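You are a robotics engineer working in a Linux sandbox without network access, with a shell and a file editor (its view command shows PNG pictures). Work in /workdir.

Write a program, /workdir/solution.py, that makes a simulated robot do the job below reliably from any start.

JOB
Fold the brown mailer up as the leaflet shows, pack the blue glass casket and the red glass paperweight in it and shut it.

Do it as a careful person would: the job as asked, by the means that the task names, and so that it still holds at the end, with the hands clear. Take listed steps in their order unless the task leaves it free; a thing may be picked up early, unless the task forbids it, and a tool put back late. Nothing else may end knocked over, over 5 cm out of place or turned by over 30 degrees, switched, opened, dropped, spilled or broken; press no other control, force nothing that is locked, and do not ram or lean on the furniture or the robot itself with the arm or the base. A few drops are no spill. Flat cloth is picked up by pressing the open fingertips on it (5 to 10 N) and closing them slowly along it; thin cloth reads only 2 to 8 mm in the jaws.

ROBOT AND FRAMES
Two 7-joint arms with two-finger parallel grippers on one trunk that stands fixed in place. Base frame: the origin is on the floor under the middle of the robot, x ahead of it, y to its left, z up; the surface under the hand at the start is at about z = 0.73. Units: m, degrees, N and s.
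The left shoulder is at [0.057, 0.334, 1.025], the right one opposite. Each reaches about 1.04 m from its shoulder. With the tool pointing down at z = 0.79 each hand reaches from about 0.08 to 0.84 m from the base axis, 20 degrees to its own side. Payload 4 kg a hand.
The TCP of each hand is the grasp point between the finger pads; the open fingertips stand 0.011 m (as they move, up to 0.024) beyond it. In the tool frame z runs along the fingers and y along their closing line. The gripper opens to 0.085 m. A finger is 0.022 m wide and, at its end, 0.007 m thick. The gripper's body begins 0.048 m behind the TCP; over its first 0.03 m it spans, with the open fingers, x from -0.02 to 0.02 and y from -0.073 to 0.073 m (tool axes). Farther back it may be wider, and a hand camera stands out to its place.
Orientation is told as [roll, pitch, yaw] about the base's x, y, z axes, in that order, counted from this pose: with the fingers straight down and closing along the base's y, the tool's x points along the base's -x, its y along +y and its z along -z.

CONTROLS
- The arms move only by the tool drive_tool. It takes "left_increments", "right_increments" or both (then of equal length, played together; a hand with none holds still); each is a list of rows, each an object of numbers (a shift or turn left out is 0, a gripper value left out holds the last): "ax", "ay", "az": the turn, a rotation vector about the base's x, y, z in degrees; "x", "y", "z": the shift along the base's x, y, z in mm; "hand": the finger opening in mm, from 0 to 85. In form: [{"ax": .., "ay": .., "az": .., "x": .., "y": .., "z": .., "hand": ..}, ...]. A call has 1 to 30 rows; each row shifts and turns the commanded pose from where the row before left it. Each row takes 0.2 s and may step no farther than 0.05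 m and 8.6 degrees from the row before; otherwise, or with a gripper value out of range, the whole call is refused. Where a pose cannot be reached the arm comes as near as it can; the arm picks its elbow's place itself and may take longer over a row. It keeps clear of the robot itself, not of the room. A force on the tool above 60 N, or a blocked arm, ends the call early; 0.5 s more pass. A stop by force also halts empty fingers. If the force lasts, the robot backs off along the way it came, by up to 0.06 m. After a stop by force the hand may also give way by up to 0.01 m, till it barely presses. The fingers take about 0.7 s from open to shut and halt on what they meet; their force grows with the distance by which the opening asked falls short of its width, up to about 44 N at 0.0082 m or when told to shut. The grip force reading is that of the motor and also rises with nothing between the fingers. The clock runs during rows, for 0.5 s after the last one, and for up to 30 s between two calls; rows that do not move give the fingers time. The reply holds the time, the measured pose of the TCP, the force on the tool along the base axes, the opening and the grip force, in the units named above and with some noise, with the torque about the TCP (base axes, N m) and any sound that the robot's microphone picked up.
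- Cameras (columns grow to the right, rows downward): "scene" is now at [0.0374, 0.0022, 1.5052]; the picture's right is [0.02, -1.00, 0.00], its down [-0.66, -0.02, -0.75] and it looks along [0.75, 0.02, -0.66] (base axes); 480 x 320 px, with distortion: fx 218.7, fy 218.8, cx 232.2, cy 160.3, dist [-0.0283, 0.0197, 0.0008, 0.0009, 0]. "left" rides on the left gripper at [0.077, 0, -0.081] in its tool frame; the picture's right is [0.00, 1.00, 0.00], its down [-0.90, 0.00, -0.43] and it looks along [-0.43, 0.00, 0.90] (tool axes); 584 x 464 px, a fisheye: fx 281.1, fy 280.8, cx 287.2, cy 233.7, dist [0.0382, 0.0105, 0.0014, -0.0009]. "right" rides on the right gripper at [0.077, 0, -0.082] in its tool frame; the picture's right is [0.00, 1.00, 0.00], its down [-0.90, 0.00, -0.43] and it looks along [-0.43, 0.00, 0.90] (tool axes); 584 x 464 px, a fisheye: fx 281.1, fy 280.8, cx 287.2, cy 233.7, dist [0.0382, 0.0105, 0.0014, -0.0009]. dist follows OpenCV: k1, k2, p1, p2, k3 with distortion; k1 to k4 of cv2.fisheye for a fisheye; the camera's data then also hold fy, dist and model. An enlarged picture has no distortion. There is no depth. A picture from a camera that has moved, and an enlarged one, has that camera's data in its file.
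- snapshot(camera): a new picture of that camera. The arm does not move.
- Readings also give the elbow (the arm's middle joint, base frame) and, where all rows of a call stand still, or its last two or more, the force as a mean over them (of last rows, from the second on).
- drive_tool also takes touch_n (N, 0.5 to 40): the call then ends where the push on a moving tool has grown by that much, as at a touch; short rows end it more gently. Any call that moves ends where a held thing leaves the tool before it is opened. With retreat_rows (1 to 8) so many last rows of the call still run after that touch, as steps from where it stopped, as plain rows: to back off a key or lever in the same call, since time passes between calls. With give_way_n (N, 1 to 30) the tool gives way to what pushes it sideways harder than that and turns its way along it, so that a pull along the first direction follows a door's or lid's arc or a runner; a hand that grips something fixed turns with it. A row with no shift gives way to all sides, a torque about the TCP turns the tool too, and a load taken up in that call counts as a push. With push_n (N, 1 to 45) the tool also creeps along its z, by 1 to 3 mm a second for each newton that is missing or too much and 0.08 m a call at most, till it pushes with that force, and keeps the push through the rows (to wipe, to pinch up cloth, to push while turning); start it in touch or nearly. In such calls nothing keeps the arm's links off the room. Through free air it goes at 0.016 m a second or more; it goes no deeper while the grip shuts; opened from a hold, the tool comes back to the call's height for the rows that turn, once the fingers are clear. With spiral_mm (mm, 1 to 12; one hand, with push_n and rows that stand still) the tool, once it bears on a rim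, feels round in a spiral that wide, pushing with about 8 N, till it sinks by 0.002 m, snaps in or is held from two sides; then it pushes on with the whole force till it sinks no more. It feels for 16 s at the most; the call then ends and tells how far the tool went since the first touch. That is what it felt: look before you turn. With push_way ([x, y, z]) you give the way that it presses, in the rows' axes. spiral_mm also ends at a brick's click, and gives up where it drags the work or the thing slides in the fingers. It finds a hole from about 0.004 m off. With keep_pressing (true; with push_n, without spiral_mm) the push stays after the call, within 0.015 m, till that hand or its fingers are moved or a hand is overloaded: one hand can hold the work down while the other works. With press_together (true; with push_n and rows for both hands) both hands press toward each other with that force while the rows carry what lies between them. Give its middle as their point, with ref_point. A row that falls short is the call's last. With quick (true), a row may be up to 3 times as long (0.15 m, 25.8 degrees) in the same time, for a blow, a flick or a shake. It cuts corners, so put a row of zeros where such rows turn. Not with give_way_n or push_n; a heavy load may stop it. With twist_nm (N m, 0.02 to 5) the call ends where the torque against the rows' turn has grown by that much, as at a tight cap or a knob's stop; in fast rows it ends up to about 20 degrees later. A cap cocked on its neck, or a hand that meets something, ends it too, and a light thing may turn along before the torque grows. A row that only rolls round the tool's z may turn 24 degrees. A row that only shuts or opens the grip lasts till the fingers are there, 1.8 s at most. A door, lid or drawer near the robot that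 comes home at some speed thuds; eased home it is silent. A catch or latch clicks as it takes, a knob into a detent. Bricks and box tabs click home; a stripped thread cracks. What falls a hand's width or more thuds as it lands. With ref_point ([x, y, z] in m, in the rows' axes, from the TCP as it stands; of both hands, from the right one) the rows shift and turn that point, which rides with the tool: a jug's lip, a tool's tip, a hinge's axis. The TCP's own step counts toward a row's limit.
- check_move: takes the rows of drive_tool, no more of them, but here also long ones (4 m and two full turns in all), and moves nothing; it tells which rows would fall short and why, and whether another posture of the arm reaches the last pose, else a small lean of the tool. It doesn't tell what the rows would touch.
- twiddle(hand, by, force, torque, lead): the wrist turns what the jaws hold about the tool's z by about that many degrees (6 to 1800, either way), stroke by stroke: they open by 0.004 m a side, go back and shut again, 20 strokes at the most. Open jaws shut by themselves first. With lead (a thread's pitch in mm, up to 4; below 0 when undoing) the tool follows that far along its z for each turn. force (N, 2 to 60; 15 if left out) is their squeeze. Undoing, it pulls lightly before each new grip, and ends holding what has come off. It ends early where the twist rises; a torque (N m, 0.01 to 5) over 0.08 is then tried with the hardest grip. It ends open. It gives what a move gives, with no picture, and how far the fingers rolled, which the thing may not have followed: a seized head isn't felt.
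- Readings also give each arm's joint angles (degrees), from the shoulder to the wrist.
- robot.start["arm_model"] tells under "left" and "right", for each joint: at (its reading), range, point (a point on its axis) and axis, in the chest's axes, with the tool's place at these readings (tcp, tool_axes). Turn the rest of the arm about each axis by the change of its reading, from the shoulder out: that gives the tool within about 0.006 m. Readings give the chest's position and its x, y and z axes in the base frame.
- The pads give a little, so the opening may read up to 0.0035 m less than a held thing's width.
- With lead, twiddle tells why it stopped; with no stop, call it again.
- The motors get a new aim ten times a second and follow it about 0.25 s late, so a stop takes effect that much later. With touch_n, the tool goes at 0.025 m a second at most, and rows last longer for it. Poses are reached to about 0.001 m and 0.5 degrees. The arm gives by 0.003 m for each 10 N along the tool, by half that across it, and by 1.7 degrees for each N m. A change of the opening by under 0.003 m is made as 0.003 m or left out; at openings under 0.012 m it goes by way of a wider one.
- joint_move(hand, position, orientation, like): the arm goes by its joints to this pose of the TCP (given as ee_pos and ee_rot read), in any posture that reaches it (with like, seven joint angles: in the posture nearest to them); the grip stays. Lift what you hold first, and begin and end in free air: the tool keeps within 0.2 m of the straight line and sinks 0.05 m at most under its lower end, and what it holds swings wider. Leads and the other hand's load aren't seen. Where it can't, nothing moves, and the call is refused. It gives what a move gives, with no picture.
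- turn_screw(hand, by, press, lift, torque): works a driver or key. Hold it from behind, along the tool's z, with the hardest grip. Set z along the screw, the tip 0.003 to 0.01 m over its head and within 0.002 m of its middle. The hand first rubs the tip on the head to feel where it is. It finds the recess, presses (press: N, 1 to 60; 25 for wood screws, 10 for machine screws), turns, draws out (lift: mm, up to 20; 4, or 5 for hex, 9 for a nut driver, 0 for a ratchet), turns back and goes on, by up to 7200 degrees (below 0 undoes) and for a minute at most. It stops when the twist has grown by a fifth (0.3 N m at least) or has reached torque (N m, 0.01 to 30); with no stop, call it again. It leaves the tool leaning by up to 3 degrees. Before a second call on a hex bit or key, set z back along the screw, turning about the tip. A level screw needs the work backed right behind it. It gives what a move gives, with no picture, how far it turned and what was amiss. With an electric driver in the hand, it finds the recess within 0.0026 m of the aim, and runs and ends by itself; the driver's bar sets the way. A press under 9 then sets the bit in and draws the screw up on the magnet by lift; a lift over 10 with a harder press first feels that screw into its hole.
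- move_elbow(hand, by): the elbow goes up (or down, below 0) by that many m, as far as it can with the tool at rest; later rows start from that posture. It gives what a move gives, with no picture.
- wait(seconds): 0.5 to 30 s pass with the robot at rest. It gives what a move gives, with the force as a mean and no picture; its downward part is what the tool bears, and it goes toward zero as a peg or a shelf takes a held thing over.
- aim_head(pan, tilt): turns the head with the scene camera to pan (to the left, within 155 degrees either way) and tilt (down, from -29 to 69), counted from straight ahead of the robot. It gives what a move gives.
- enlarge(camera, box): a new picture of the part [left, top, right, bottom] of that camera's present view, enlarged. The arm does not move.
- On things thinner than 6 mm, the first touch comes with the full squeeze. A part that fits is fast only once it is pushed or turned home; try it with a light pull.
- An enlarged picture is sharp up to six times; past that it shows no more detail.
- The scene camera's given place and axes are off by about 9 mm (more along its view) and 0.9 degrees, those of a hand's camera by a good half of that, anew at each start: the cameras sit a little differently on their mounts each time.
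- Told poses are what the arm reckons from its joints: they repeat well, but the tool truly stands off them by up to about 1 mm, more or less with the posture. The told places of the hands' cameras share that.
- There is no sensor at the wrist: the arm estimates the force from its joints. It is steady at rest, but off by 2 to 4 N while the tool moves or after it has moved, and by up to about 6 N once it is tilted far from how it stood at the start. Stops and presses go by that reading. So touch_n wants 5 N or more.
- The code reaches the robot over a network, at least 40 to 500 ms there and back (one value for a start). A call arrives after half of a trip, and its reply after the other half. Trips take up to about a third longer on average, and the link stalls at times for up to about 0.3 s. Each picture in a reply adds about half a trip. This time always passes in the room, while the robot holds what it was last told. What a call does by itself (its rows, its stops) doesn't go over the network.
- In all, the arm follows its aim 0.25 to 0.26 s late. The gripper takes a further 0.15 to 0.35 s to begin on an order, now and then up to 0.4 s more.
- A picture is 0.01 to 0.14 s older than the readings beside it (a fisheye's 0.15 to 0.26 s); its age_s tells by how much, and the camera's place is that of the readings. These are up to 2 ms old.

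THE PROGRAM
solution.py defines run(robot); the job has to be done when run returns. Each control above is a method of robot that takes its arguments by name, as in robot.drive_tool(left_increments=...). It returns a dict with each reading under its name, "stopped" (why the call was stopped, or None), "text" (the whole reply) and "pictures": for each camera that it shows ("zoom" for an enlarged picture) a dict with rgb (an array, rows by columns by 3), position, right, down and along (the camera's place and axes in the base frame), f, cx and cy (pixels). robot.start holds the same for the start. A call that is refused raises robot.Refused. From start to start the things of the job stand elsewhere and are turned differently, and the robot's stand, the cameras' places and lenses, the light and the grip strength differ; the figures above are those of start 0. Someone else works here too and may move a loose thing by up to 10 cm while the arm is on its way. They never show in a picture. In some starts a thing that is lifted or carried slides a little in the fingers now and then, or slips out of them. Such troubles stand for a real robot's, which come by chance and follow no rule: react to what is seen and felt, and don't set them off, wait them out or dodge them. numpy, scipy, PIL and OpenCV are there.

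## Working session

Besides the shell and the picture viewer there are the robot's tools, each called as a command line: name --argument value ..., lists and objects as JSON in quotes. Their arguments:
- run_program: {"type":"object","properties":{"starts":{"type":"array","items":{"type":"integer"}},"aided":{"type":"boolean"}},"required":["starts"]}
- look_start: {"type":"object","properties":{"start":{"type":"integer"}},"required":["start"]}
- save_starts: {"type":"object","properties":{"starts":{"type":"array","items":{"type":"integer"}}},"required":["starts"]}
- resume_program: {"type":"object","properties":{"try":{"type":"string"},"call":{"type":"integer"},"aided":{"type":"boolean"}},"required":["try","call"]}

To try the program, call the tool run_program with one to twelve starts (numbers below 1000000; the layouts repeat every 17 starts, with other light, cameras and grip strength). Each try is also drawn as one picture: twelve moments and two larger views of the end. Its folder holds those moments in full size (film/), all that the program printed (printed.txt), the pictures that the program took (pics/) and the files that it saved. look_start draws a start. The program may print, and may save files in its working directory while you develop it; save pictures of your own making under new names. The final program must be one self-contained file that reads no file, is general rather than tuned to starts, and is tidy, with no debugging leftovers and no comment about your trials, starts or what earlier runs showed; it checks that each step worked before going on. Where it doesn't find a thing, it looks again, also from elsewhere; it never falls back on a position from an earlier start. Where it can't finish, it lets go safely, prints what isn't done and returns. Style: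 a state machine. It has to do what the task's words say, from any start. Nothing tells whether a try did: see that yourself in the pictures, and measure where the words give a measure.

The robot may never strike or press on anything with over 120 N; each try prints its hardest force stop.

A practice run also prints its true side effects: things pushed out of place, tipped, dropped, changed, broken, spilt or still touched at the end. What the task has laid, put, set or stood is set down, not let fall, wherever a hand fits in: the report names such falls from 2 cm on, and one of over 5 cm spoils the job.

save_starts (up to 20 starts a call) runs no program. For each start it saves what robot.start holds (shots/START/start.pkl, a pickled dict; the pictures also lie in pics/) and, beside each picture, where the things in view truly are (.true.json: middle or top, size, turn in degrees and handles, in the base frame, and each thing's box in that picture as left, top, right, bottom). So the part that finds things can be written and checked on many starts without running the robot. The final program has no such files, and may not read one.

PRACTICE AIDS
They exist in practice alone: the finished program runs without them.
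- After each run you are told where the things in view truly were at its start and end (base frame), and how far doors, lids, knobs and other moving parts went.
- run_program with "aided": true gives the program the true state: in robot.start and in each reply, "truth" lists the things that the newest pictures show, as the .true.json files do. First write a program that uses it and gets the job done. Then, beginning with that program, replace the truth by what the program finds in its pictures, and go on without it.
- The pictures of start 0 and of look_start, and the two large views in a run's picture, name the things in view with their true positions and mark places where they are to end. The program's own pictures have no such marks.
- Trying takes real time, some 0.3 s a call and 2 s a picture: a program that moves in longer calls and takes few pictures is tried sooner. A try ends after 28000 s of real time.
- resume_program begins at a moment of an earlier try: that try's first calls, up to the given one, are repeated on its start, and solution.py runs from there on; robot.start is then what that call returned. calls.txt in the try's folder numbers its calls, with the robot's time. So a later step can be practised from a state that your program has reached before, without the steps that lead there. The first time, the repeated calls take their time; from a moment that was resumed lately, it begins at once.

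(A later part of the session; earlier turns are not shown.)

```bash
cd /workdir && sed -n 318,372p src/f_job.py; cat src/e_poses.py
```

```text
    def square_walls(self):
        """Push the front and back walls upright again, as folding the ears drags them outward."""
        rig = self.rig
        self.hold_inside(LEFT, (0, 0))
        for end in (FRONT, BACK):
            start = behind_wall(end, 66)
            self.approach(RIGHT, start.moved(90, 0, 30))
            rig.move(RIGHT, [start.moved(50, 0, 0), start], 30)
            rig.move(RIGHT, [behind_wall(end, angle) for angle in (80, 88, 94, 94 + 3 * self.repeats)], 5)
            rig.wait(2)
            rig.move(RIGHT, [behind_wall(end, 80), start, start.moved(50, 0, 0), start.moved(90, 0, 30)])
            self.eyes.angles[WALL[end]] = 87
        self.step_aside(RIGHT)
        self.unhold()

    def check_walls(self):
        angles = self.inspect({"front": (64, 96), "back": (64, 96)})
        require(min(angles["front"], angles["back"]) > 82, "a wall leans outward")

    def side_bends(self, side):
        """Measure how far a side's outer wall is up and how far its inner wall is bent from that."""
        outer, top, inner = side_folds(side, 0, 0, 0)
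        angles = self.eyes.measure(self.eyes.views(side), {outer: (0, 92), top: (-20, 120)})
        return angles[outer], angles[top] + angles.get(inner, 0)

    def lift_side(self, side):
        """Raise a side flap until its outer wall stands, starting the creases of the wall's top."""
        rig = self.rig
        self.hold_inside(-side, (-side * 4, 0))
        self.pry(side, Flap((side * 160, 0), (side, 0), 69, 1))
        stages = [(5, 48, 12, 0), (15, 50, 14, 0), (27, 50, 16, 0), (40, 48, 18, 3), (52, 50, 18, 8),
                  (65, 52, 18, 12), (78, 55, 18, 16), (91, 58, 18, 20), (91, 68, 18, 20)]
        rig.move(side, [under_side(side, *stage) for stage in stages], 10)
        rig.wait(3)
        back = [under_side(side, *stage) for stage in stages[:4:-1] + [(45, 35, 18, 12)]]
        rig.move(side, back + [back[-1].moved(side * 40, 0, 30)])
        self.eyes.angles.update(side_folds(side, 49, 11, 23))

    def check_side_up(self, side):
        require(self.side_bends(side)[0] > 38, "the side wall stayed down")

    def crease_top(self, side):
        """Break the crease between the outer wall and its top, which the inner wall cannot lever over."""
        rig = self.rig
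        self.hold_inside(-side, (-side * 4, 0))
        self.approach(side, on_ridge(side, 52, 10, 60, -30))
        rig.move(side, [on_ridge(side, *stage) for stage in ((52, 10, 60, -6), (70, 10, 58, 0), (90, 12, 55, 0))], 8)
        stiffness = 1 if side == RIGHT else 1.3
        stages = (90, 30, 45, 7), (89.5, 50, 30, 11), (88.5, 75, 10, 14), (88, 95, -7, 18)
        rig.move(side, [on_ridge(side, outer, top, lean, (depth + 2 * self.repeats) / stiffness)
                        for outer, top, lean, depth in stages for _ in range(3)], 4, turn=4)
        rig.wait(4)
        pose = on_ridge(side, 88, 90, -4, 0)
        rig.move(side, [pose, pose.moved(side * 8, 0, 25), pose.moved(side * 35, 0, 75)], 15)
        self.eyes.angles.update(side_folds(side, 52, 53, 24))

# ---------------------------------------------------------------- hand poses at the mailer

ERECTED = {"front": 89, "back": 89, **{name + x: angle for x in "LR" for name, angle in (
    ("front ear", 90), ("back ear", 90), ("outer", 90), ("top", 92), ("inner", 88))}}


def against(name, point, angles, axes):
    """Closed fingertips against the outer face of a panel, at a point of the flat blank."""
    spot, panel = on_panel(name, [*point, 0], angles)
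    tip = spot + axes[:, :2] @ ([10, 5] * np.tanh(-5 * panel[:, 2] @ axes[:, :2]))
    return Pose(np.r_[tip[:2], max(tip[2], corner_drop(axes) + 1)], axes)


class Flap:
    """Poses in which the narrow side of the closed fingers lifts a flap that lies on the table."""

    def __init__(self, hinge, away, length, camera):
        self.hinge, self.away = np.r_[hinge, 0.0], np.r_[away, 0.0]
        self.length, self.camera = length, camera

    def nose(self, out, height, lean=0):
        """The fingers' leading corner this far out from the hinge and this high, leaning over the flap."""
        c, s = cos_sin(lean)
        return Pose(self.hinge + self.away * (out + 11 * c) + UP * (height + 11 * s),
                    tool_axes(self.away * s + DOWN * c, self.away * self.camera))

    def at(self, angle, bite, lap=0, lean=0):
        """The flap held at an angle; the fingers press in by bite and reach below its edge by lap."""
        c, s = cos_sin(angle)
        if angle <= 90:
            return self.nose(self.length * c + 1.5 * s - bite * c ** .5, self.length * s - .5 - lap, lean)
        return self.nose((self.length - lap) * c + 1.5 * s, (self.length - lap) * s + 1.5 - 1.5 * c, lean)


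def corner_cage(place, corner, side, heading, gap):
    """Closed fingertips on the table in a notch between an ear and a side wall of the blank lying at a place."""
    frame = Frame(*place)
    half = (11, 7) if heading % 180 == 0 else (7, 11)
    point = frame.to_world([corner[0] * (137 + gap + half[0]), corner[1] * (58 + gap + half[1]), 0])
    axes = tool_axes(reaching(side, point), about_z(place[2] + heading)[:, 0])
    return point + UP * (corner_drop(axes) - 2), axes


def wing_pinch(back, wing, out, opening):
    """The left wing between the fingers, whose tips are this far out from its crease."""
    tip, panel = on_panel("wingL", [-77 - out, 188, 1.5], {"back": back, "wingL": wing})
    return Pose(tip, tool_axes(panel[:, 0], panel[:, 1]), opening)


def behind_back_wall(angle):
    def blend(values):
        return np.interp(angle, [45, 70, 95, 120, 150], values)

    axes = leaning(blend([168, 162, 160, 163, 170]), blend([64, 61, 58, 52, 48]), UP)
    return against("back", (-62, blend([122, 118, 114, 112, 110])), {"back": angle}, axes)


def ear(side, end):
    return f"{WALL[end]} ear{SUFFIX[side]}"


def behind_ear(side, end, angle):
    def blend(back, front):
        return np.interp(angle, [0, 45, 90, 150], back if end == BACK else front)

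    name = ear(side, end)
    axes = leaning(blend([160, 172, 188, 198], [186, 182, 178, 174]), blend([57, 57, 60, 62], [57] * 4), [0, 1, 0])
    point = side * (85 + blend([36, 36, 36, 38], [38, 36, 33, 36])), end * 83
    return against(name, point, {WALL[end]: 86, name: angle}, mirrored(-side, axes))


def behind_wall(end, angle):
    """The right hand behind the front wall, or behind the root of the wing that the back wall carries."""
    if end == BACK:
        return against("wingR", (97, 160), {"back": angle}, mirrored(LEFT, leaning(165, 55, [0, 1, 0])))
    return against("front", (68, -98.5), {"front": angle}, mirrored(LEFT, leaning(190, 57, [0, 1, 0])))


def side_folds(side, outer, top, inner):
    return {"outer" + SUFFIX[side]: outer, "top" + SUFFIX[side]: top, "inner" + SUFFIX[side]: inner}


def under_side(side, outer, bend, lap, lean):
    """The fingers lifting a side flap by its edge; bend is shared by the two creases of the wall's top."""
    name, angles = "inner" + SUFFIX[side], side_folds(side, outer, bend / 2, bend / 2)
    axes = mirrored(side, about_u(8 * outer / 90) @ leaning(0, lean, [1, 0, 0]))
    if outer + bend + lean > 95:
        return against(name, (side * (229 - lap), 0), angles, axes)
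    return Pose(on_panel(name, [side * 229, 0, 0], angles)[0] + axes[:, 2] * lap + axes[:, 0] * 9, axes)


def on_ridge(side, outer, top, lean, depth):
    """The fingertips on the crease between a side wall's top and its inner wall."""
    axes = mirrored(side, about_u(8) @ leaning(0, lean, [1, 0, 0]))
    ridge, _ = on_panel("inner" + SUFFIX[side], [side * 163, 0, 0], side_folds(side, outer, top, 27))
    return Pose(ridge + axes[:, 2] * depth + axes[:, 0] * 2, axes)


def astride_side(side, outer, top, inner, out, lean, opening=None):
    """One finger on the inner wall, this far from its crease; the other on the outer wall unless opened wider."""
    spot, _ = on_panel("inner" + SUFFIX[side], [side * (163 + out), 0, 0], side_folds(side, outer, top, inner))
    axes = about_v(side * lean) @ about_u(22) @ tool_axes(DOWN, [0, 1, 0])
    across = axes[:, 1] * np.sign(axes[0, 1]) * side
    if opening is None:
        opening = (89.8 - side * spot[0]) / abs(across[0])
    return Pose(spot + across * opening / 2 + [0, 2, 4], axes, opening)


def wall_pinch(side, opening):
    return Pose(np.array([side * 85.0, -24, 48]), about_u(20) @ tool_axes(DOWN, [0, -1, 0]), opening)


def tuck_pinch(angle, opening):
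    """The tuck's right corner between the fingers."""
    tip, panel = on_panel("tuck", [42, 262.4, 1.5], {**ERECTED, "tuck": angle})
    c, s = cos_sin(55)
    return Pose(tip, tool_axes(panel @ [-s, -c, 0], panel @ [c, -s, 0]), opening)


def behind_wing(side, angle):
    name = "wing" + SUFFIX[side]
    axes = mirrored(-side, leaning(np.interp(angle, [0, 45, 90, 150], [160, 172, 188, 200]), 72, [0, 1, 0]))
    return against(name, (side * 117, 176.6), {**ERECTED, name: angle}, axes)


def astride_lid(lid, tuck, opening=None):
    """One finger on the tuck, the other on the lid unless opened wider."""
    angles, lean = {**ERECTED, "lid": lid + 1, "tuck": tuck}, np.interp(lid, [20, 55], [0, 20])
    out = np.interp(tuck, [70, 100], [45, 42]) - np.interp(lid, [0, 45, 60, 73], [0, 2, 7, 14])
    spot, _ = on_panel("tuck", [0, 234.4 + out, 0], angles)
    across = np.r_[0, cos_sin(lean)]
    if opening is None:
        point, panel = on_panel("lid", [0, 180, 0], angles)
        opening = (point - spot) @ panel[:, 2] / (across @ panel[:, 2])
    return Pose(spot + across * opening / 2, about_u(lean) @ tool_axes(DOWN, [-1, 0, 0]), opening)


def on_lid(lid, lean=0, opening=76):
    """One finger on the lid, the other clear in front of the box."""
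    spot, _ = on_panel("lid", [0, 189.4, 0], {**ERECTED, "lid": lid + 1})
    return Pose(spot - np.r_[0, cos_sin(lean)] * opening / 2, about_u(lean) @ tool_axes(DOWN, [-1, 0, 0]), opening)
```

```bash
cd /workdir && cat src/a_base.py src/c_rig.py
```

```text
"""Fold a flat mailer into a box, pack two glass things in it and shut it.

Lengths are in mm and angles in degrees. The mailer's frame has its origin on the table under the middle
of the base panel, u toward the right side wall, v toward the lid and z up.
"""
import re
from collections import Counter, namedtuple

import cv2
import numpy as np
from scipy.optimize import least_squares
from scipy.spatial.transform import Rotation

TABLE_Z = 730.0
UP, DOWN = np.array([0, 0, 1.0]), np.array([0, 0, -1.0])
LEFT, RIGHT = -1, 1
FRONT, BACK = -1, 1
HAND = {LEFT: "left", RIGHT: "right"}
SUFFIX = {LEFT: "L", RIGHT: "R"}


class Setback(Exception):
    """A step did not go as it should. It may name an earlier state to go back to."""

    def __init__(self, reason, back_to=None):
        super().__init__(reason)
        self.back_to = back_to


def require(condition, reason, back_to=None):
    if not condition:
        raise Setback(reason, back_to)


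# ---------------------------------------------------------------- geometry

def cos_sin(angle):
    return np.cos(np.radians(angle)), np.sin(np.radians(angle))


def wrap(angle):
    return (angle + 180) % 360 - 180


def unit(vector):
    vector = np.asarray(vector, float)
    return vector / (np.linalg.norm(vector, axis=-1, keepdims=True) + 1e-12)


def turned(vector):
    """Rotation matrix of a rotation vector given in degrees."""
    return cv2.Rodrigues(np.radians(np.asarray(vector, float)))[0]


def about_u(angle):
    return turned([angle, 0, 0])


def about_v(angle):
    return turned([0, angle, 0])


def about_z(angle):
    return turned([0, 0, angle])


def spaced(outline, gap):
    """Points along a closed outline, at most gap apart, and the direction of the outline at each."""
    points, ways = [], []
    for a, b in zip(outline, np.roll(outline, -1, 0)):
        count = int(np.ceil(np.linalg.norm(b - a) / gap))
        points += [a + (b - a) * (i + .5) / count for i in range(count)]
        ways += [unit(b - a)] * count
    return np.array(points), np.array(ways)


def distance(place, other):
    """How far apart two places on the table are, with a degree of heading counted as 3 mm."""
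    return np.linalg.norm([*(place[:2] - other[:2]), 3 * wrap(place[2] - other[2])])


class Frame:
    """A place and a heading on the table."""

    def __init__(self, x, y, yaw):
        self.place = np.array([x, y, yaw], float)
        self.origin = np.array([x, y, TABLE_Z])
        self.axes = about_z(yaw)

    def to_world(self, points):
        return np.asarray(points, float) @ self.axes.T + self.origin

    def from_world(self, points):
        return (np.asarray(points, float) - self.origin) @ self.axes


# ---------------------------------------------------------------- the mailer

CARD_THICKNESS = 3.0


class Panel:
    """A panel of the flat blank, hinged to its parent at a point and lying away from it in a direction."""

    def __init__(self, parent, hinge, away, outline):
        self.parent, self.away = parent, away
        self.hinge = np.r_[hinge, CARD_THICKNESS / 2]
        outline = np.array(outline, float)
        if cv2.contourArea(outline.astype(np.float32), oriented=True) < 0:
            outline = outline[::-1]
        self.corners = np.c_[outline, np.full(len(outline), CARD_THICKNESS / 2)]
        self.rim, self.along = spaced(self.corners, 6)
        self.outward = np.cross(self.along, UP)


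def cut_panels():
    def symmetric(half):
        return half + [(-u, v) for u, v in half[::-1]]

    panels = {
        "base": Panel(None, (0, 0), None, symmetric([(88.3, -56.5), (88.3, 56.5)])),
        "front": Panel("base", (0, -56.5), (0, -1),
                       symmetric([(3, -114), (9, -118), (11, -124.5), (85, -124.5), (85, -56.5)])),
        "back": Panel("base", (0, 56.5), (0, 1), symmetric([(85, 56.5), (85, 124.6)])),
        "lid": Panel("back", (0, 124.6), (0, 1), symmetric([(77, 124.6), (77, 234.4)])),
        "tuck": Panel("lid", (0, 234.4), (0, 1),
                      symmetric([(72, 234.4), (72, 273), (69, 284), (61, 292), (50, 295)])),
    }
    lug = [(85, 58.8), (133, 58.8), (137, 63), (137, 106), (113, 120), (85, 121.5)]
    wing = [(77, 127), (89, 127.5), (100, 131), (113, 141), (125, 155), (135, 172), (135, 207), (77, 227)]
    outer = [(88.3, -56.5), (96, -58), (156.3, -58), (156.3, 58), (96, 58), (88.3, 56.5)]
    top = [(156.3, -54), (163, -54), (163, 54), (156.3, 54)]
    inner = [(163, 53.5), (229, 51), (229, 41), (231.5, 39), (231.5, 21), (229, 19)]
    inner += [(u, -v) for u, v in inner[::-1]]
    for side, x in SUFFIX.items():
        for name, parent, hinge, outline in (
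                ("back ear", "back", 85, lug), ("front ear", "front", 85, [(u, -v) for u, v in lug]),
                ("wing", "lid", 77, wing), ("outer", "base", 88.3, outer),
                ("top", "outer" + x, 156.3, top), ("inner", "top" + x, 163, inner)):
            panels[name + x] = Panel(parent, (side * hinge, 0), (side, 0), [(side * u, v) for u, v in outline])
    return panels


PANELS = cut_panels()
WALL = {FRONT: "front", BACK: "back"}


def folded(angles):
    """For each panel, the rotation and shift that take it from the flat blank to its place at these folds."""
    places = {"base": (np.eye(3), np.zeros(3))}
    for name, panel in PANELS.items():
        if panel.parent:
            fold = turned(np.array([panel.away[1], -panel.away[0], 0.0]) * angles.get(name, 0))
            axes, shift = places[panel.parent]
            places[name] = axes @ fold, axes @ (panel.hinge - fold @ panel.hinge) + shift
    return places


def on_panel(name, point, angles):
    """Where a point of the flat panel comes to lie, and the panel's axes there."""
    axes, shift = folded(angles)[name]
    return axes @ np.asarray(point, float) + shift, axes


RIM = np.vstack([panel.rim for panel in PANELS.values()])
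RIM_ALONG = np.vstack([panel.along for panel in PANELS.values()])
RIM_OUTWARD = np.vstack([panel.outward for panel in PANELS.values()])
RIM_PANEL = np.concatenate([[i] * len(panel.rim) for i, panel in enumerate(PANELS.values())])


def rim_at(frame, angles, offset=0.0):
    """The rim points of all panels in the base frame; offset moves them within the flat blank first."""
    axes, shifts = (np.array(x)[RIM_PANEL] for x in zip(*folded(angles).values()))
    return frame.to_world(np.einsum("nij,nj->ni", axes, RIM + offset) + shifts)


# ---------------------------------------------------------------- arms and hands

SHOULDER = {LEFT: np.array([57, 334, 1025.0]), RIGHT: np.array([57, -334, 1025.0])}
HOME = {LEFT: (400, 540, 1000), RIGHT: (380, -400, 1000)}
HOME_JOINTS = {LEFT: [-30, 20, 0, 90, 0, 70, 0], RIGHT: [10, 20, 0, 90, 0, 70, 0]}
TOOL_AT_REST = np.diag([-1.0, 1, -1])
TIP_TO_WRIST, WRIST_REACH = 333, 690


def tip_length(opening):
    """How far the fingertips stand beyond the TCP; they swing on links as the gripper closes."""
    return 11 + np.sqrt(57.1 ** 2 - (opening / 2 - 5.5) ** 2) - np.sqrt(57.1 ** 2 - 37 ** 2)


def tool_axes(fingers, camera):
    """Tool axes with the fingers pointing one way and the camera's side facing as near as may be another."""
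    z = unit(fingers)
    x = unit(np.asarray(camera) - z * (z @ camera))
    return np.c_[x, np.cross(z, x), z]


def leaning(azimuth, lean, camera):
    """Tool axes of a hand that points down with its wrist leaning toward an azimuth."""
    return tool_axes(about_z(azimuth) @ about_v(lean) @ DOWN, camera)


def mirrored(side, axes):
    """The right hand's axes as they are, or mirrored for the left hand."""
    return np.diag([side, 1, 1]) @ axes @ np.diag([1, side, 1])


def corner_drop(axes):
    """How far the lowest corner of the closed fingertips lies below their middle."""
    return 11 * abs(axes[2, 0]) + 7 * abs(axes[2, 1])


def reaching(side, point, beyond=TIP_TO_WRIST, least=0):
    """The most upright direction of the fingers from which the arm reaches a point in the base frame."""
    inward = unit((SHOULDER[side] - point) * [1, 1, 0])
    for lean in range(least, 60, 2):
        c, s = cos_sin(lean)
        fingers = DOWN * c - inward * s
        if np.linalg.norm(point - fingers * beyond - SHOULDER[side]) < WRIST_REACH:
            break
    return fingers


class Pose(namedtuple("Pose", "tip axes opening", defaults=[0])):
    """The point between the fingertips, the tool's axes and the opening, in the mailer's frame."""

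    def moved(self, *shift):
        return self._replace(tip=np.add(self.tip, shift))

    def backed(self, length):
        return self._replace(tip=self.tip - self.axes[:, 2] * length)

    def opened(self, opening):
        return self._replace(opening=opening)


class Arm:
    """Kinematics of one arm in the base frame."""

    def __init__(self, start, side):
        model, chest = start["arm_model"][HAND[side]], np.array(start["chest axes"])
        self.at, self.limits = np.array(model["at"]), np.array(model["range"]).T + [[2], [-2]]
        self.points = (model["point"] @ chest + start["chest position"]) * 1000
        self.pivots = unit(model["axis"] @ chest)
        self.tcp = (model["tcp"] @ chest + start["chest position"]) * 1000
        self.axes = Rotation.from_matrix((model["tool_axes"] @ chest).T).as_matrix()

    def forward(self, joints):
        turn, shift, points, pivots = np.eye(3), np.zeros(3), [], []
        for point, pivot, angle in zip(self.points, self.pivots, joints - self.at):
            points.append(turn @ point + shift)
            pivots.append(turn @ pivot)
            step = turned(pivot * angle)
            turn, shift = turn @ step, shift + turn @ (point - step @ point)
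        return turn @ self.tcp + shift, turn @ self.axes, np.array(points), np.array(pivots)

    def solve(self, joints, tcp, axes):
        """Joint angles for a pose, found from the given ones; the last joint may wind without end."""
        joints, (low, high) = np.array(joints, float), self.limits.copy()
        low[6], high[6] = -720, 720
        for _ in range(60):
            now, now_axes, points, pivots = self.forward(joints)
            error = np.r_[(tcp - now) / 300, Rotation.from_matrix(axes @ now_axes.T).as_rotvec()]
            if np.linalg.norm(error) < 2e-3:
                break
            jacobian = np.r_[np.cross(pivots, now - points).T / 300, pivots.T]
            inverse = jacobian.T @ np.linalg.inv(jacobian @ jacobian.T + 1e-3 * np.eye(6))
            ease = -np.sign(joints) * np.maximum(0, abs(joints) - high + 12) * [0, .5, 0, 0, .5, .5, 0]
            ease[2] = -.02 * joints[2]
            step = np.degrees(inverse @ error) + (np.eye(7) - inverse @ jacobian) @ ease
            joints = np.clip(joints + step * min(1, 15 / (abs(step).max() + 1e-9)), low, high)
        return joints


class Rig:
    """Both hands, moved through poses that are given in the mailer's frame."""

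    def __init__(self, robot):
        self.robot, self.reading = robot, robot.start
        self.arms = {side: Arm(robot.start, side) for side in HAND}
        self.frame = Frame(0, 0, 0)
        self.aim = {side: self.tcp(side) for side in HAND}
        self.asked = {side: self.width(side) for side in HAND}
        self.braced = {}
        self.clicks = 0

    def call(self, control, **arguments):
        try:
            reply = getattr(self.robot, control)(**arguments)
        except self.robot.Refused as refusal:
            raise Setback(str(refusal)) from refusal
        if "left_ee_pos" in reply:
            self.reading = reply
        self.clicks += sum(line.count("click") for line in reply["text"].splitlines() if "heard" in line)
        return reply

    def read(self, side, name):
        return np.array(self.reading[f"{HAND[side]}_{name}"])

    def width(self, side):
        return float(self.read(side, "gripper_width")) * 1000

    def force(self, side):
        return self.read(side, "ft_force") @ self.frame.axes

    def tcp(self, side):
        turn = Rotation.from_euler("xyz", self.read(side, "ee_rot"), degrees=True)
        return self.read(side, "ee_pos") * 1000, turn.as_matrix() @ TOOL_AT_REST

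    def pose_of(self, tcp, axes, opening):
        return Pose(self.frame.from_world(tcp + axes[:, 2] * tip_length(opening)), self.frame.axes.T @ axes, opening)

    def tcp_of(self, pose):
        axes = self.frame.axes @ pose.axes
        return self.frame.to_world(pose.tip) - axes[:, 2] * tip_length(pose.opening), axes

    def pose(self, side):
        return self.pose_of(*self.tcp(side), max(self.asked[side], 0))

    def sync(self, *sides):
        """Count further moves from where the hands really are."""
        self.aim.update({side: self.tcp(side) for side in sides})

    def wait(self, seconds):
        self.call("wait", seconds=seconds)

    def rows(self, paths, step, turn):
        """Rows for drive_tool along the paths, and for each row the index of the pose that it heads for."""
        rows, heading = {side: [] for side in paths}, []
        for i, poses in enumerate(zip(*paths.values())):
            legs = {}
            for side, pose in zip(paths, poses):
                (tcp, axes), (new_tcp, new_axes) = self.aim[side], self.tcp_of(pose)
                legs[side] = np.r_[new_tcp - tcp, Rotation.from_matrix(new_axes @ axes.T).as_rotvec(degrees=True)]
                self.aim[side] = new_tcp, new_axes
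            count = max(int(max(np.linalg.norm(leg[:3]) / step, np.linalg.norm(leg[3:]) / turn)) + 1
                        for leg in legs.values())
            heading += [i] * count
            for side, pose in zip(paths, poses):
                row = dict(zip(("x", "y", "z", "ax", "ay", "az"), (legs[side] / count).tolist()))
                if abs(pose.opening - self.asked[side]) > .5:
                    row["hand"] = self.asked[side] = float(np.clip(pose.opening, 0, 85))
                rows[side] += [row] * count
        return rows, heading

    def play(self, rows, slack, options):
        """Send rows, going on past those that fall short by slack in all. Gives why and in which row it ended."""
        done = missed = 0
        while done < len(next(iter(rows.values()))):
            batch = {f"{HAND[side]}_increments": rows[side][done:done + 30] for side in rows}
            reply = self.call("drive_tool", **batch, **options)
            if reply["stopped"]:
                row = re.search(r"row (\d+)", reply["stopped"])
                return reply["stopped"], done + (int(row[1]) - 1 if row else 0)
            short = re.search(r"row (\d+):[^;]*; short by ([\d.]+) m and ([\d.]+) degrees", reply["text"])
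            missed += max(float(short[2]) * 1000, float(short[3])) if short else 0
            if missed > slack or "out of reach" in reply["text"] and not short:
                return "a pose is out of reach", done
            done += int(short[1]) if short else 30
        return None, done

    def move_both(self, paths, step=20, turn=7, slack=10, carrying=False, **options):
        """Drive hands along paths of equal length. Tells whether a touch that was asked for ended the move."""
        for _ in range(8):
            rows, heading = self.rows(paths, step, turn)
            reason, row = self.play(rows, slack, options)
            if reason is None:
                return False
            self.sync(*paths)
            self.asked.update(dict.fromkeys(paths, -1))
            if "changed by" in reason and "touch_n" in options:
                return True
            if carrying or "left the tool" not in reason:
                break
            paths = {side: path[heading[row]:] for side, path in paths.items()}
        raise Setback(reason)

    def move(self, side, path, step=20, **options):
        return self.move_both({side: list(path)}, step, **options)

    def route(self, side, goal):
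        """The straight way to a pose.

        The hand rolls on the half that is farther from the mailer, the way round that keeps its last joint in range.
        """
        (tcp, axes), (new_tcp, new_axes) = self.aim[side], self.tcp_of(goal)
        swing = unit(np.cross(axes[:, 2], new_axes[:, 2])) * np.degrees(
            np.arccos(np.clip(axes[:, 2] @ new_axes[:, 2], -1, 1)))
        rest = (turned(swing) @ axes).T @ new_axes
        roll = np.degrees(np.arctan2(rest[1, 0], rest[0, 0]))

        steps = np.arange(1, 9) / 8
        nearing = np.linalg.norm(new_tcp - self.frame.origin) < np.linalg.norm(tcp - self.frame.origin)
        rolled = np.clip(2 * steps - (not nearing), 0, 1)

        def way(roll):
            return [(tcp + (new_tcp - tcp) * t, turned(swing * t) @ axes @ about_z(roll * share))
                    for t, share in zip(steps, rolled)]

        def winding(roll):
            joints = self.read(side, "joint angles")
            for target in way(roll):
                joints = self.arms[side].solve(joints, *target)
            return abs(joints[6])

        if winding(roll) > 150:
            roll = min(roll, roll - 360 * np.sign(roll), key=winding)
        return [self.pose_of(*target, goal.opening) for target in way(roll)]

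    def fly_both(self, goals, **options):
        """Go through free air, and end with the elbows up, where they are clear of each other and the room."""
        for _ in range(2):
            self.sync(*goals)
            self.move_both({side: self.route(side, goal) for side, goal in goals.items()}, 45, 8.4, 80, **options)
            for side in goals:
                if abs(self.read(side, "joint angles")[2]) > 25:
                    self.call("move_elbow", hand=HAND[side], by=.4)
            off = max(max(np.linalg.norm(self.tcp(side)[0] - self.aim[side][0]),
                          abs(self.tcp(side)[1] - self.aim[side][1]).max() * 100) for side in goals)
            if off < 8:
                return
        require(off < 40, "a pose is out of reach")

    def fly(self, side, goal, **options):
        self.fly_both({side: goal}, **options)

    def home(self, side):
        """Go by the joints to a place beside the work, in a posture that leaves the view free."""
        if np.linalg.norm(self.tcp(side)[0] - HOME[side]) > 10:
            reply = self.call("joint_move", hand=HAND[side], position=[x / 1000 for x in HOME[side]],
                              orientation=[0, 0, 180], like=HOME_JOINTS[side])
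            require(not reply["stopped"], reply["stopped"])
        self.sync(side)

    def rise(self, side, height=260):
        """Go straight up, clear of the mailer."""
        self.sync(side)
        pose = self.pose(side)
        if pose.tip[2] < height - 20:
            self.move(side, [pose.moved(0, 0, height - pose.tip[2])], 45)

    def press(self, side, force, rows, shift=(0, 0)):
        """Push down with a force and keep pushing, shifting sideways in the first three rows."""
        self.braced[side] = self.braced.get(side, 0) + np.r_[shift, 0]
        x, y, _ = (self.frame.axes @ np.r_[shift, 0] / 3).tolist()
        increments = {f"{HAND[side]}_increments": [{"x": x, "y": y}] * 3 + [{"x": 0}] * (rows - 3)}
        self.call("drive_tool", **increments, push_n=force, push_way=[0, 0, -1], keep_pressing=True)
        self.sync(side)

    def stop_pressing(self, side):
        """Lift a pressing hand, taking back its sideways shift as the push fades so that it drags nothing."""
        self.sync(side)
        eased = self.pose(side).moved(*(UP * 18 - self.braced.pop(side)))
        self.move(side, [eased, eased.moved(0, 0, 16)], 11)
        self.sync(side)
```

```bash
cd /workdir && cat src/z_dev.py tmp/rl.sh; tmp/rl.sh 056_start17 | head -90
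```

```text
# ================= development hooks
import pickle, sys, os
np.set_printoptions(precision=1, suppress=True, linewidth=200)
LOG = open('log.txt', 'w')
def say(*a): print(*a, file=LOG, flush=True)
_print = print
def print(*a, **k): _print(*a, **k) if k else _print('PRINT', *a, file=LOG, flush=True) or (str(a[0]).startswith(('Not done', 'The mailer is', 'crash')) and _print(str(a[0])[:60]))
TRUTH, FRESH, NPIC = {}, {}, [0]
_N = {'front wall': 'front', 'back wall': 'back', 'lid': 'lid', 'tuck flap': 'tuck'}
for _s, _x in (('left', 'L'), ('right', 'R')):
    for _a, _b in (('back ear', 'back ear'), ('front ear', 'front ear'), ('lid wing', 'wing'), ('outer wall', 'outer'), ('wall top', 'top'), ('inner wall', 'inner')): _N[_s + ' ' + _a] = _b + _x
def _short(n): return ''.join(w[0] for w in n[:-1].split()) + n[-1] if n[-1] in 'LR' else n[:2]
def _tang(T): return {_N[n]: t['now'] for n, t in T.items() if n in _N and 'now' in t}
def _side(x):
    A = _tang(TRUTH); k = side_folds(x, 0, 0, 0); return " ".join("%.1f" % A[n] for n in k) + " tab u%.1f z%.1f" % tuple(abs(on_panel("inner" + SUFFIX[x], [x * 231.5, 30, 1.5], A)[0][[0]]).tolist() + [on_panel("inner" + SUFFIX[x], [x * 231.5, 30, 1.5], A)[0][2]])
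def _tplace():
    m = TRUTH.get('brown mailer'); return None if m is None else np.r_[np.array(m['centre'][:2]) * 1000, m['yaw']]
def _caller():
    f = sys._getframe(2); out = []
    while f:
        if isinstance(f.f_locals.get('self'), Job) and f.f_code.co_name not in ('approach', '<listcomp>', 'inspect', 'view_from_left_hand', 'step_aside', 'side_bends'): out.append('%s:%d' % (f.f_code.co_name, f.f_lineno))
        f = f.f_back
    return out[0] if out else ''
_call = Rig.call; _last = [{}]
def call(self, control, **a):
    r = _call(self, control, **a); FRESH.clear()
    for t in r.get('truth') or []: n = t['name'].replace('brown mailer ', ''); TRUTH[n] = FRESH[n] = t
    if control in ('drive_tool', 'joint_move', 'move_elbow') or control == 'wait' and a['seconds'] > .6:
        o = '  %-18s %4.0f' % (_caller(), r['time_s']) + {'move_elbow': ' ELBOW', 'joint_move': ' JM'}.get(control, '')
        for s in HAND:
            if HAND[s] + '_increments' in a or a.get('hand') == HAND[s]:
                o += ' %s%s F%s w%.0f e%.0f q%d/%d/%d/%d' % (HAND[s][0], self.pose_of(*self.tcp(s), self.width(s)).tip.round().astype(int), self.force(s).round().astype(int), self.width(s), np.linalg.norm(self.tcp(s)[0] - self.aim[s][0]), *self.read(s, 'joint angles')[[2, 4, 5, 6]])
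        A = _tang(FRESH); ch = {n: v for n, v in A.items() if abs(v - _last[0].get(n, 0)) > 1.5}; _last[0].update(ch)
        o += ' ' + ' '.join('%s=%.0f' % (_short(n), v) for n, v in sorted(ch.items()))
        if _caller().startswith(('roll_in', 'seat_tabs', 'x_')):
            o += ''.join(' | %s g%.0f w%.1f' % (_side(s), self.read(s, 'gripper_force'), self.width(s)) for s in HAND if HAND[s] + '_increments' in a)
        if r['stopped']: o += ' STOP ' + str(r['stopped'])[:90]
        o += ''.join(' ' + l.replace('hand out of reach, approached as far as the arm can', 'SHORT')[:150] for l in r['text'].split('\n') if 'heard' in l or 'out of reach' in l and control != 'move_elbow' or 'stops so far' in l)
        say(re.sub(r'(?<=\S) +', ' ', o).replace('[ ', '['))
    return r
Rig.call = call
_vinit = View.__init__
def vinit(self, camera, picture, *a): _vinit(self, camera, picture, *a); self.raw = picture; self.truth = dict(FRESH)
View.__init__ = vinit
def _dump(eyes, views, tag, **k):
    NPIC[0] += 1
    pickle.dump(dict(views=[(v.camera, {**v.raw, 'rgb': cv2.imencode('.png', v.raw['rgb'])[1]}) for v in views], mounts=eyes.mounts, casts=eyes.casts, place=eyes.rig.frame.place, angles=dict(eyes.angles), tang=_tang(TRUTH), tplace=_tplace(), truth=dict(TRUTH), tag=tag, wide={k: v for k, v in eyes.wide.raw.items() if k != 'rgb'}, **k), open('v%03d.pkl' % NPIC[0], 'wb'))
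_settle = Eyes.settle; _fit = fit_mailer; _q = [0]
def fit_mailer(*a, **k): r = _fit(*a, **k); _q[0] = r[2:]; return r
def settle(self, views, free=()):
    _dump(self, views, _caller(), free=free); before = self.rig.frame.place
    try: _settle(self, views, free)
    finally:
        tp = _tplace(); A = _tang(TRUTH)
        say('SEE %d %s at %s moved %s err %s n=%d q=%.2f' % (NPIC[0], _caller(), self.rig.frame.place, self.rig.frame.place - before, None if tp is None else self.rig.frame.place - tp, *_q[0]), ' '.join('%s=%.0f/%.0f' % (_short(n), v, A.get(n, -99)) for n, v in sorted(self.angles.items()) if n in free or n in A and abs(v - A[n]) > 6))
Eyes.settle = settle
_cal = Eyes.calibrate
def calibrate(self):
    _cal(self); tp = _tplace(); say('CAL', self.rig.frame.place, None if tp is None else self.rig.frame.place - tp, _q[0], *self.mounts.values(), *[(c * 100).round() for c in map(np.array, self.casts.values())])
Eyes.calibrate = calibrate
_ft = fit_thing; _seen = []
def fit_thing(view, thing, near):
    r = _ft(view, thing, near); t = TRUTH.get(thing.name)
    if not any(view is v for v in _seen): _seen[:] = _seen[-2:] + [view]; _dump(JOB[0].eyes, [view], 'thing', thing=tuple(thing), near=near)
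    say('THING', NPIC[0], thing.name[:4], '%.2f' % r[0], r[1], *([] if t is None else ['err', r[1] - np.r_[t['centre'][:2], t.get('foot_top_z', [0, 0])[1]] * 1000, round((r[2] - t['yaw'] - (90 if thing is PAPERWEIGHT else 0) + 90) % 180 - 90), 'tilt', t.get('tilt')])); return r
JOB, CALLS, MODEL = [], [0], [None]
class _Stop(Exception): pass
_attempt = attempt
def attempt(job, name, action):
    JOB[:] = [job]; r = job.rig
    if action is STATES[name].step:
        L = job.layout
        pickle.dump(dict(state=name, mounts=job.eyes.mounts, casts=job.eyes.casts, angles=job.eyes.angles, place=r.frame.place, asked=r.asked, holder=job.holder, braced=r.braced, clicks=r.clicks, layout=L and dict(edge=L.edge, goal=L.goal, room=L.room.astype(np.float16)), wide=job.eyes.wide and job.eyes.wide.raw, model=MODEL[0], calls=CALLS[0], aim=r.aim), open('state_%03d.pkl' % CALLS[0], 'wb'))
        say('STATE', name, 'call', CALLS[0], 'try', job.repeats + 1, *(['goal', L.goal, 'edge', L.edge] if 'blank' in name else []))
        if name == STOP_AT: raise _Stop
    def logged(job, *a):
        try: action(job, *a)
        except Setback as e:
            say('FAIL', name, action.__name__, repr(e)[:200])
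            if HALT: raise _Stop
            raise
    return _attempt(job, name, logged)
_call2 = Rig.call
def call2(self, control, **a):
    CALLS[0] += 1; return _call2(self, control, **a)
Rig.call = call2
_run = run
def run(robot):
    global STOP_AT
    if RESUME and robot.start['time_s'] > 1:
        pass
        S = pickle.load(open(RESUME, 'rb')); CALLS[0] = S['calls']; MODEL[0] = S['model']; robot.start.update({k: v for k, v in S['model'].items() if k not in robot.start})
        _init = Job.__init__
        def init(self, robot):
            _init(self, robot); self.eyes.mounts.update(S['mounts']); self.eyes.angles = S['angles']; self.rig.frame = Frame(*S['place']); self.rig.asked = S['asked']; self.holder = S['holder']
            self.rig.braced = S.get('braced', {}); self.rig.clicks = S.get('clicks', 0); self.rig.aim = S.get('aim', self.rig.aim)
            if 'left_ee_pos' not in robot.start: self.rig.wait(.5)
            self.eyes.casts.update(S.get('casts', dict(left=(-.2, -.23), right=(-.16, -.27)))); self.eyes.wide = View('scene', S['wide'], self.eyes.mounts, self.eyes.casts)
            L = self.layout = Layout.__new__(Layout); L.edge = S['layout']['edge']; L.room = S['layout']['room'].astype(np.float32); L.plan = TableMap(self.eyes.wide, 5); L.goal = L.best_place()
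        Job.__init__ = init
        for n in list(STATES):
            if n == (FIRST or S['state']): break
            del STATES[n]
    else: MODEL[0] = {k: robot.start[k] for k in ('arm_model', 'chest axes', 'chest position')}
    try: _run(robot)
    except _Stop: print('stopped')
    except Exception:
        import traceback; say(traceback.format_exc()); print('crash')
#!/bin/bash
# roll log
grep "|\|FAIL\|Trace\|Error\|SEE.*check_side" /workdir/runs/$1*/log.txt | sed 's/ q-\?[0-9]*\/[-0-9\/]*//; s/STOP stopped[^|]*/STOP/; s/ [a-z]*[RL]=[-0-9]*//g; s/ w[0-9]* e/ e/; s/^ *//; s/ [a-z][a-z]=[0-9]*//g' | cut -c1-130 | tail -n +${2:-1}
FAIL lay the blank square check_square Setback('the blank does not yet lie square')
SEE 36 check_side_up:1421 at [487.7 223.9 -87. ] moved [ 0.9 -0.3  0.4] err [-1.3 -0.1  1. ] n=240 q=0.84/49/11
roll_in:1447 734 r[175 1 118] F[0 0 0] e12 | 52.0 47.5 23.0 tab u92.3 z119.5 g0 w64.0
roll_in:1447 736 r[184 1 113] F[0 0 2] e2 | 52.0 47.5 23.0 tab u92.3 z119.5 g0 w64.0
roll_in:1450 745 r[65 2 62] F[1 0 2] e0 | 88.6 61.2 28.3 tab u15.7 z75.1 g1 w64.4
roll_in:1454 748 r[72 3 41] F[1 1 1] e2 | 90.2 84.4 48.5 tab u31.4 z23.3 g2 w39.6 STOP
roll_in:1454 749 r[72 3 41] F[3 1 2] e2 | 90.3 85.0 47.8 tab u31.3 z23.2 g2 w40.0
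roll_in:1454 753 r[77 2 36] F[6 0 3] e3 | 90.4 88.9 63.7 tab u50.0 z8.5 g6 w27.2 right SHORT: row 4 (row 4: joint 7 at its end (1 
roll_in:1454 754 r[77 2 36] F[6 0 3] e3 | 90.4 88.7 64.1 tab u50.2 z8.5 g4 w27.2
roll_in:1454 756 r[81 2 36] F[10 -2 4] e7 | 90.4 89.0 74.3 tab u61.9 z3.8 g23 w20.4 right SHORT: row 1 (row 1: joint 7 at its end 
roll_in:1454 758 r[81 2 36] F[8 0 1] e7 | 90.3 88.8 74.5 tab u61.9 z3.9 g15 w20.4 right SHORT: row 3 (row 3: joint 7 at its end (1
roll_in:1454 759 r[81 2 36] F[8 0 1] e7 | 90.3 88.7 74.7 tab u62.0 z3.9 g15 w20.4
roll_in:1457 760 r[82 2 36] F[8 0 0] e10 | 89.2 88.6 76.5 tab u64.0 z3.8 g23 w19.2
roll_in:1457 762 r[82 2 37] F[8 2 -5] e13 | 90.3 79.3 88.2 tab u66.9 z3.8 g20 w17.6
roll_in:1457 764 r[83 1 38] F[8 3 -8] e16 | 89.3 74.7 97.2 tab u72.2 z3.6 g25 w14.8
roll_in:1462 766 r[83 2 38] F[15 -7 25] e6 | 89.4 74.4 97.6 tab u72.3 z3.6 g25 w14.4
roll_in:1462 768 r[83 3 35] F[16 -6 30] e9 | 89.4 74.3 97.7 tab u72.3 z3.6 g25 w15.2
roll_in:1462 769 r[82 4 27] F[13 -4 32] e10 | 89.3 74.4 97.7 tab u72.5 z3.6 g25 w16.0
roll_in:1464 771 r[82 4 27] F[7 3 5] e7 | 90.0 72.7 99.5 tab u72.6 z3.6 g6 w16.8
roll_in:1465 775 r[77 -9 51] F[1 0 0] e50 | 89.6 66.5 76.5 tab u41.0 z17.8 g2 w26.0 right SHORT: row 6 (row 6: joint 7 at its end 
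roll_in:1465 776 r[77 -13 63] F[1 3 1] e38 | 90.2 59.1 65.7 tab u26.2 z33.6 g2 w25.6 right SHORT: row 1 (row 1: joint 7 at its end
FAIL roll the right side in roll_in Setback('a pose is out of reach')
SEE 40 check_side_home:1488 at [487.7 225.9 -87.2] moved [-0.6  1.1 -0.3] err [-1.3  1.9  0.8] n=377 q=0.69/58/52/52
FAIL roll the right side in check_side_home Setback('the side wall sprang open')
roll_in:1447 823 r[185 2 113] F[0 0 1] e0 | 52.3 52.1 57.9 tab u63.0 z82.6 g0 w64.4
roll_in:1450 834 r[66 4 66] F[1 3 6] e4 | 90.3 56.1 46.3 tab u15.5 z58.1 g1 w68.4
roll_in:1454 837 r[75 6 46] F[6 3 6] e7 | 91.3 62.1 74.4 tab u34.8 z21.7 g4 w54.8
roll_in:1454 839 r[80 3 40] F[10 0 3] e6 | 90.9 72.8 79.0 tab u49.4 z10.5 g7 w54.0 right SHORT: row 4 (row 4: joint 7 at its end (
roll_in:1454 840 r[80 3 40] F[11 0 3] e6 | 90.9 72.8 79.1 tab u49.5 z10.4 g6 w54.0
roll_in:1454 841 r[81 3 41] F[12 1 3] e6 | 90.9 72.6 79.1 tab u49.3 z10.6 g7 w54.0 right SHORT: row 1 (row 1: joint 7 at its end (
roll_in:1454 842 r[81 3 42] F[10 1 3] e5 | 90.9 72.2 79.1 tab u48.9 z10.8 g6 w53.6 right SHORT: row 3 (row 3: joint 7 at its end (
roll_in:1454 843 r[80 3 42] F[10 1 3] e5 | 90.9 72.2 79.1 tab u48.9 z10.8 g6 w53.6
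roll_in:1457 845 r[81 2 43] F[8 1 3] e6 | 90.9 71.5 78.7 tab u47.7 z11.5 g6 w53.2
roll_in:1457 846 r[81 1 47] F[9 -2 3] e7 | 91.0 69.9 77.1 tab u44.5 z13.6 g6 w52.8
roll_in:1457 848 r[80 -1 50] F[9 -4 3] e8 | 91.1 68.0 74.5 tab u40.1 z16.7 g6 w52.8
roll_in:1462 850 r[80 4 30] F[8 4 5] e6 | 90.8 72.8 85.3 tab u56.3 z7.5 g5 w54.4
roll_in:1462 851 r[78 3 25] F[6 3 5] e7 | 90.8 73.7 84.5 tab u56.3 z7.3 g3 w56.0
roll_in:1462 853 r[77 1 17] F[5 1 5] e8 | 90.8 75.1 84.0 tab u57.3 z6.8 g4 w58.0
roll_in:1464 860 r[81 0 28] F[9 -4 0] e9 | 90.8 72.7 88.1 tab u59.3 z6.4 g6 w53.6
roll_in:1465 867 r[74 -10 53] F[0 2 2] e49 | 87.1 64.8 75.7 tab u39.6 z22.0 g1 w26.8 STOP
roll_in:1465 868 r[75 -10 54] F[0 1 0] e47 | 86.8 64.2 74.6 tab u38.3 z23.7 g1 w26.8 right SHORT: row 1 (row 1: joint 7 at its end
FAIL roll the right side in roll_in Setback('a pose is out of reach')
SEE 43 check_side_home:1488 at [491.7 227.8 -85.3] moved [2.7 5.9 1.2] err [1.7 1.8 1.7] n=387 q=0.70/52
FAIL roll the right side in check_side_home Setback('the side wall sprang open')
roll_in:1447 915 r[185 2 112] F[0 1 2] e1 | 52.3 52.1 57.9 tab u63.0 z82.6 g0 w63.6
roll_in:1450 927 r[67 5 66] F[3 2 6] e4 | 90.4 63.3 46.3 tab u17.4 z49.0 g1 w69.2
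roll_in:1454 929 r[74 6 46] F[6 4 7] e7 | 91.4 60.7 74.9 tab u34.0 z22.5 g4 w51.2
roll_in:1454 931 r[79 6 42] F[4 5 8] e7 | 91.0 72.2 75.7 tab u45.3 z12.8 g3 w50.8
roll_in:1454 934 r[86 2 46] F[7 -2 6] e5 | 90.5 78.6 88.6 tab u66.5 z3.8 g6 w38.4
roll_in:1457 935 r[84 2 49] F[1 1 3] e2 | 90.4 79.3 86.5 tab u64.9 z4.2 g7 w34.0
roll_in:1457 937 r[83 1 52] F[-1 0 3] e3 | 88.6 77.7 79.8 tab u55.7 z8.4 g4 w32.4
roll_in:1457 938 r[82 0 56] F[-2 0 4] e4 | 88.4 77.0 75.5 tab u50.4 z11.3 g10 w29.6
roll_in:1462 941 r[83 6 41] F[-1 4 11] e9 | 89.1 86.4 79.6 tab u65.1 z3.8 g3 w35.2
roll_in:1462 942 r[82 6 37] F[-2 5 13] e12 | 89.1 86.3 79.8 tab u65.2 z3.8 g2 w37.2
roll_in:1462 944 r[80 6 39] F[1 -1 4] e21 | 89.7 84.5 76.4 tab u59.2 z5.6 g3 w39.6 STOP
roll_in:1462 946 r[77 7 36] F[-5 5 23] e19 | 89.5 88.3 66.2 tab u52.2 z8.2 g2 w45.6
roll_in:1464 952 r[83 4 38] F[-2 3 6] e4 | 89.1 88.0 77.4 tab u64.4 z3.8 g2 w39.6
roll_in:1465 960 r[85 -16 76] F[0 1 0] e24 | 61.8 54.4 59.6 tab u49.2 z72.5 g0 w27.2 STOP
roll_in:1465 961 r[86 -24 98] F[0 0 0] e1 | 52.5 52.2 58.0 tab u62.6 z82.3 g0 w25.6
seat_tabs:1476 962 r[83 4 102] F[0 0 0] e1 | 52.5 52.2 58.0 tab u62.6 z82.3 g20 w0.0
seat_tabs:1478 964 r[83 4 84] F[0 0 1] e0 | 52.5 52.2 58.0 tab u62.6 z82.3 g20 w0.0
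seat_tabs:1480 966 r[77 4 75] F[-1 -3 21] e18 | 57.2 49.7 66.8 tab u55.1 z72.6 g15 w0.0
seat_tabs:1481 968 r[83 4 102] F[1 1 -1] e0 | 51.6 49.9 58.0 tab u65.0 z85.3 g20 w0.0
seat_tabs:1478 969 r[84 3 84] F[0 0 1] e1 | 51.5 51.4 58.3 tab u64.3 z83.3 g21 w0.0
seat_tabs:1480 972 r[73 4 74] F[-2 -4 25] e23 | 59.7 47.8 69.0 tab u52.2 z70.8 g15 w0.0
seat_tabs:1481 973 r[83 4 102] F[-1 0 -1] e1 | 52.0 49.2 58.0 tab u64.8 z86.0 g20 w0.0
roll_in:1468 975 r[173 13 193] F[0 1 0] e1 | 52.0 49.2 58.0 tab u64.8 z86.0 g20 w0.0
SEE 46 check_side_home:1488 at [490.3 226.  -85.9] moved [ 0.8 -0.4  0.1] err [0.3 1.  1.1] n=700 q=0.85/58/52/49
FAIL roll the right side in check_side_home Setback('the side wall sprang open')
roll_in:1447 1017 r[185 2 113] F[0 -1 1] e1 | 51.9 49.1 58.0 tab u65.0 z86.1 g0 w64.4
roll_in:1450 1027 r[67 5 66] F[3 3 6] e5 | 90.4 63.4 46.3 tab u17.5 z48.9 g1 w69.2
roll_in:1454 1030 r[76 8 46] F[6 5 8] e9 | 91.1 64.5 73.6 tab u36.1 z20.4 g5 w50.0
roll_in:1454 1032 r[80 7 41] F[4 6 8] e8 | 90.7 77.2 73.4 tab u48.0 z10.8 g3 w50.0
roll_in:1454 1034 r[86 3 48] F[2 -1 4] e6 | 90.6 77.5 90.6 tab u67.6 z3.7 g7 w37.2 STOP
roll_in:1454 1035 r[85 4 46] F[4 2 7] e4 | 90.6 79.2 87.6 tab u66.1 z3.8 g4 w36.8
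roll_in:1457 1037 r[84 3 46] F[1 1 3] e2 | 89.3 83.7 81.9 tab u64.6 z4.2 g5 w34.8
roll_in:1457 1039 r[83 1 51] F[0 -1 4] e2 | 88.7 82.3 77.4 tab u58.0 z6.8 g6 w32.8
roll_in:1457 1040 r[83 1 54] F[-2 0 3] e2 | 88.5 80.4 77.1 tab u55.6 z8.2 g4 w31.2
roll_in:1462 1042 r[82 6 39] F[-2 4 11] e8 | 89.1 93.1 70.2 tab u62.0 z3.9 g3 w37.6
roll_in:1462 1044 r[81 7 37] F[-2 4 14] e11 | 89.1 93.1 70.2 tab u62.0 z3.9 g2 w39.6
roll_in:1462 1046 r[78 7 36] F[-4 3 22] e18 | 88.9 93.4 60.7 tab u51.8 z8.2 g3 w47.2
roll_in:1464 1052 r[84 3 38] F[0 1 7] e4 | 89.1 88.2 77.0 tab u64.1 z3.9 g2 w40.4
roll_in:1465 1060 r[85 -16 77] F[0 0 0] e23 | 60.3 55.6 58.7 tab u50.9 z73.0 g0 w29.2 STOP
roll_in:1465 1061 r[84 -24 99] F[1 1 1] e1 | 52.5 55.0 58.0 tab u61.4 z79.0 g0 w26.4
seat_tabs:1476 1063 r[83 4 102] F[-1 -1 1] e0 | 52.5 55.0 58.0 tab u61.4 z79.0 g19 w0.0
seat_tabs:1478 1064 r[82 4 84] F[0 0 0] e1 | 52.5 55.0 58.0 tab u61.4 z79.0 g18 w0.0
seat_tabs:1480 1067 r[76 5 75] F[-2 -3 21] e18 | 56.9 49.9 67.0 tab u55.4 z72.3 g16 w0.0
seat_tabs:1481 1068 r[84 5 103] F[0 1 -1] e1 | 52.4 50.6 58.0 tab u63.5 z84.2 g18 w0.0
seat_tabs:1478 1069 r[82 3 83] F[0 0 1] e1 | 52.2 52.0 58.0 tab u63.1 z82.7 g18 w0.0
seat_tabs:1480 1072 r[76 4 74] F[1 -8 28] e22 | 57.0 46.0 71.6 tab u55.6 z71.5 g15 w0.0
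```

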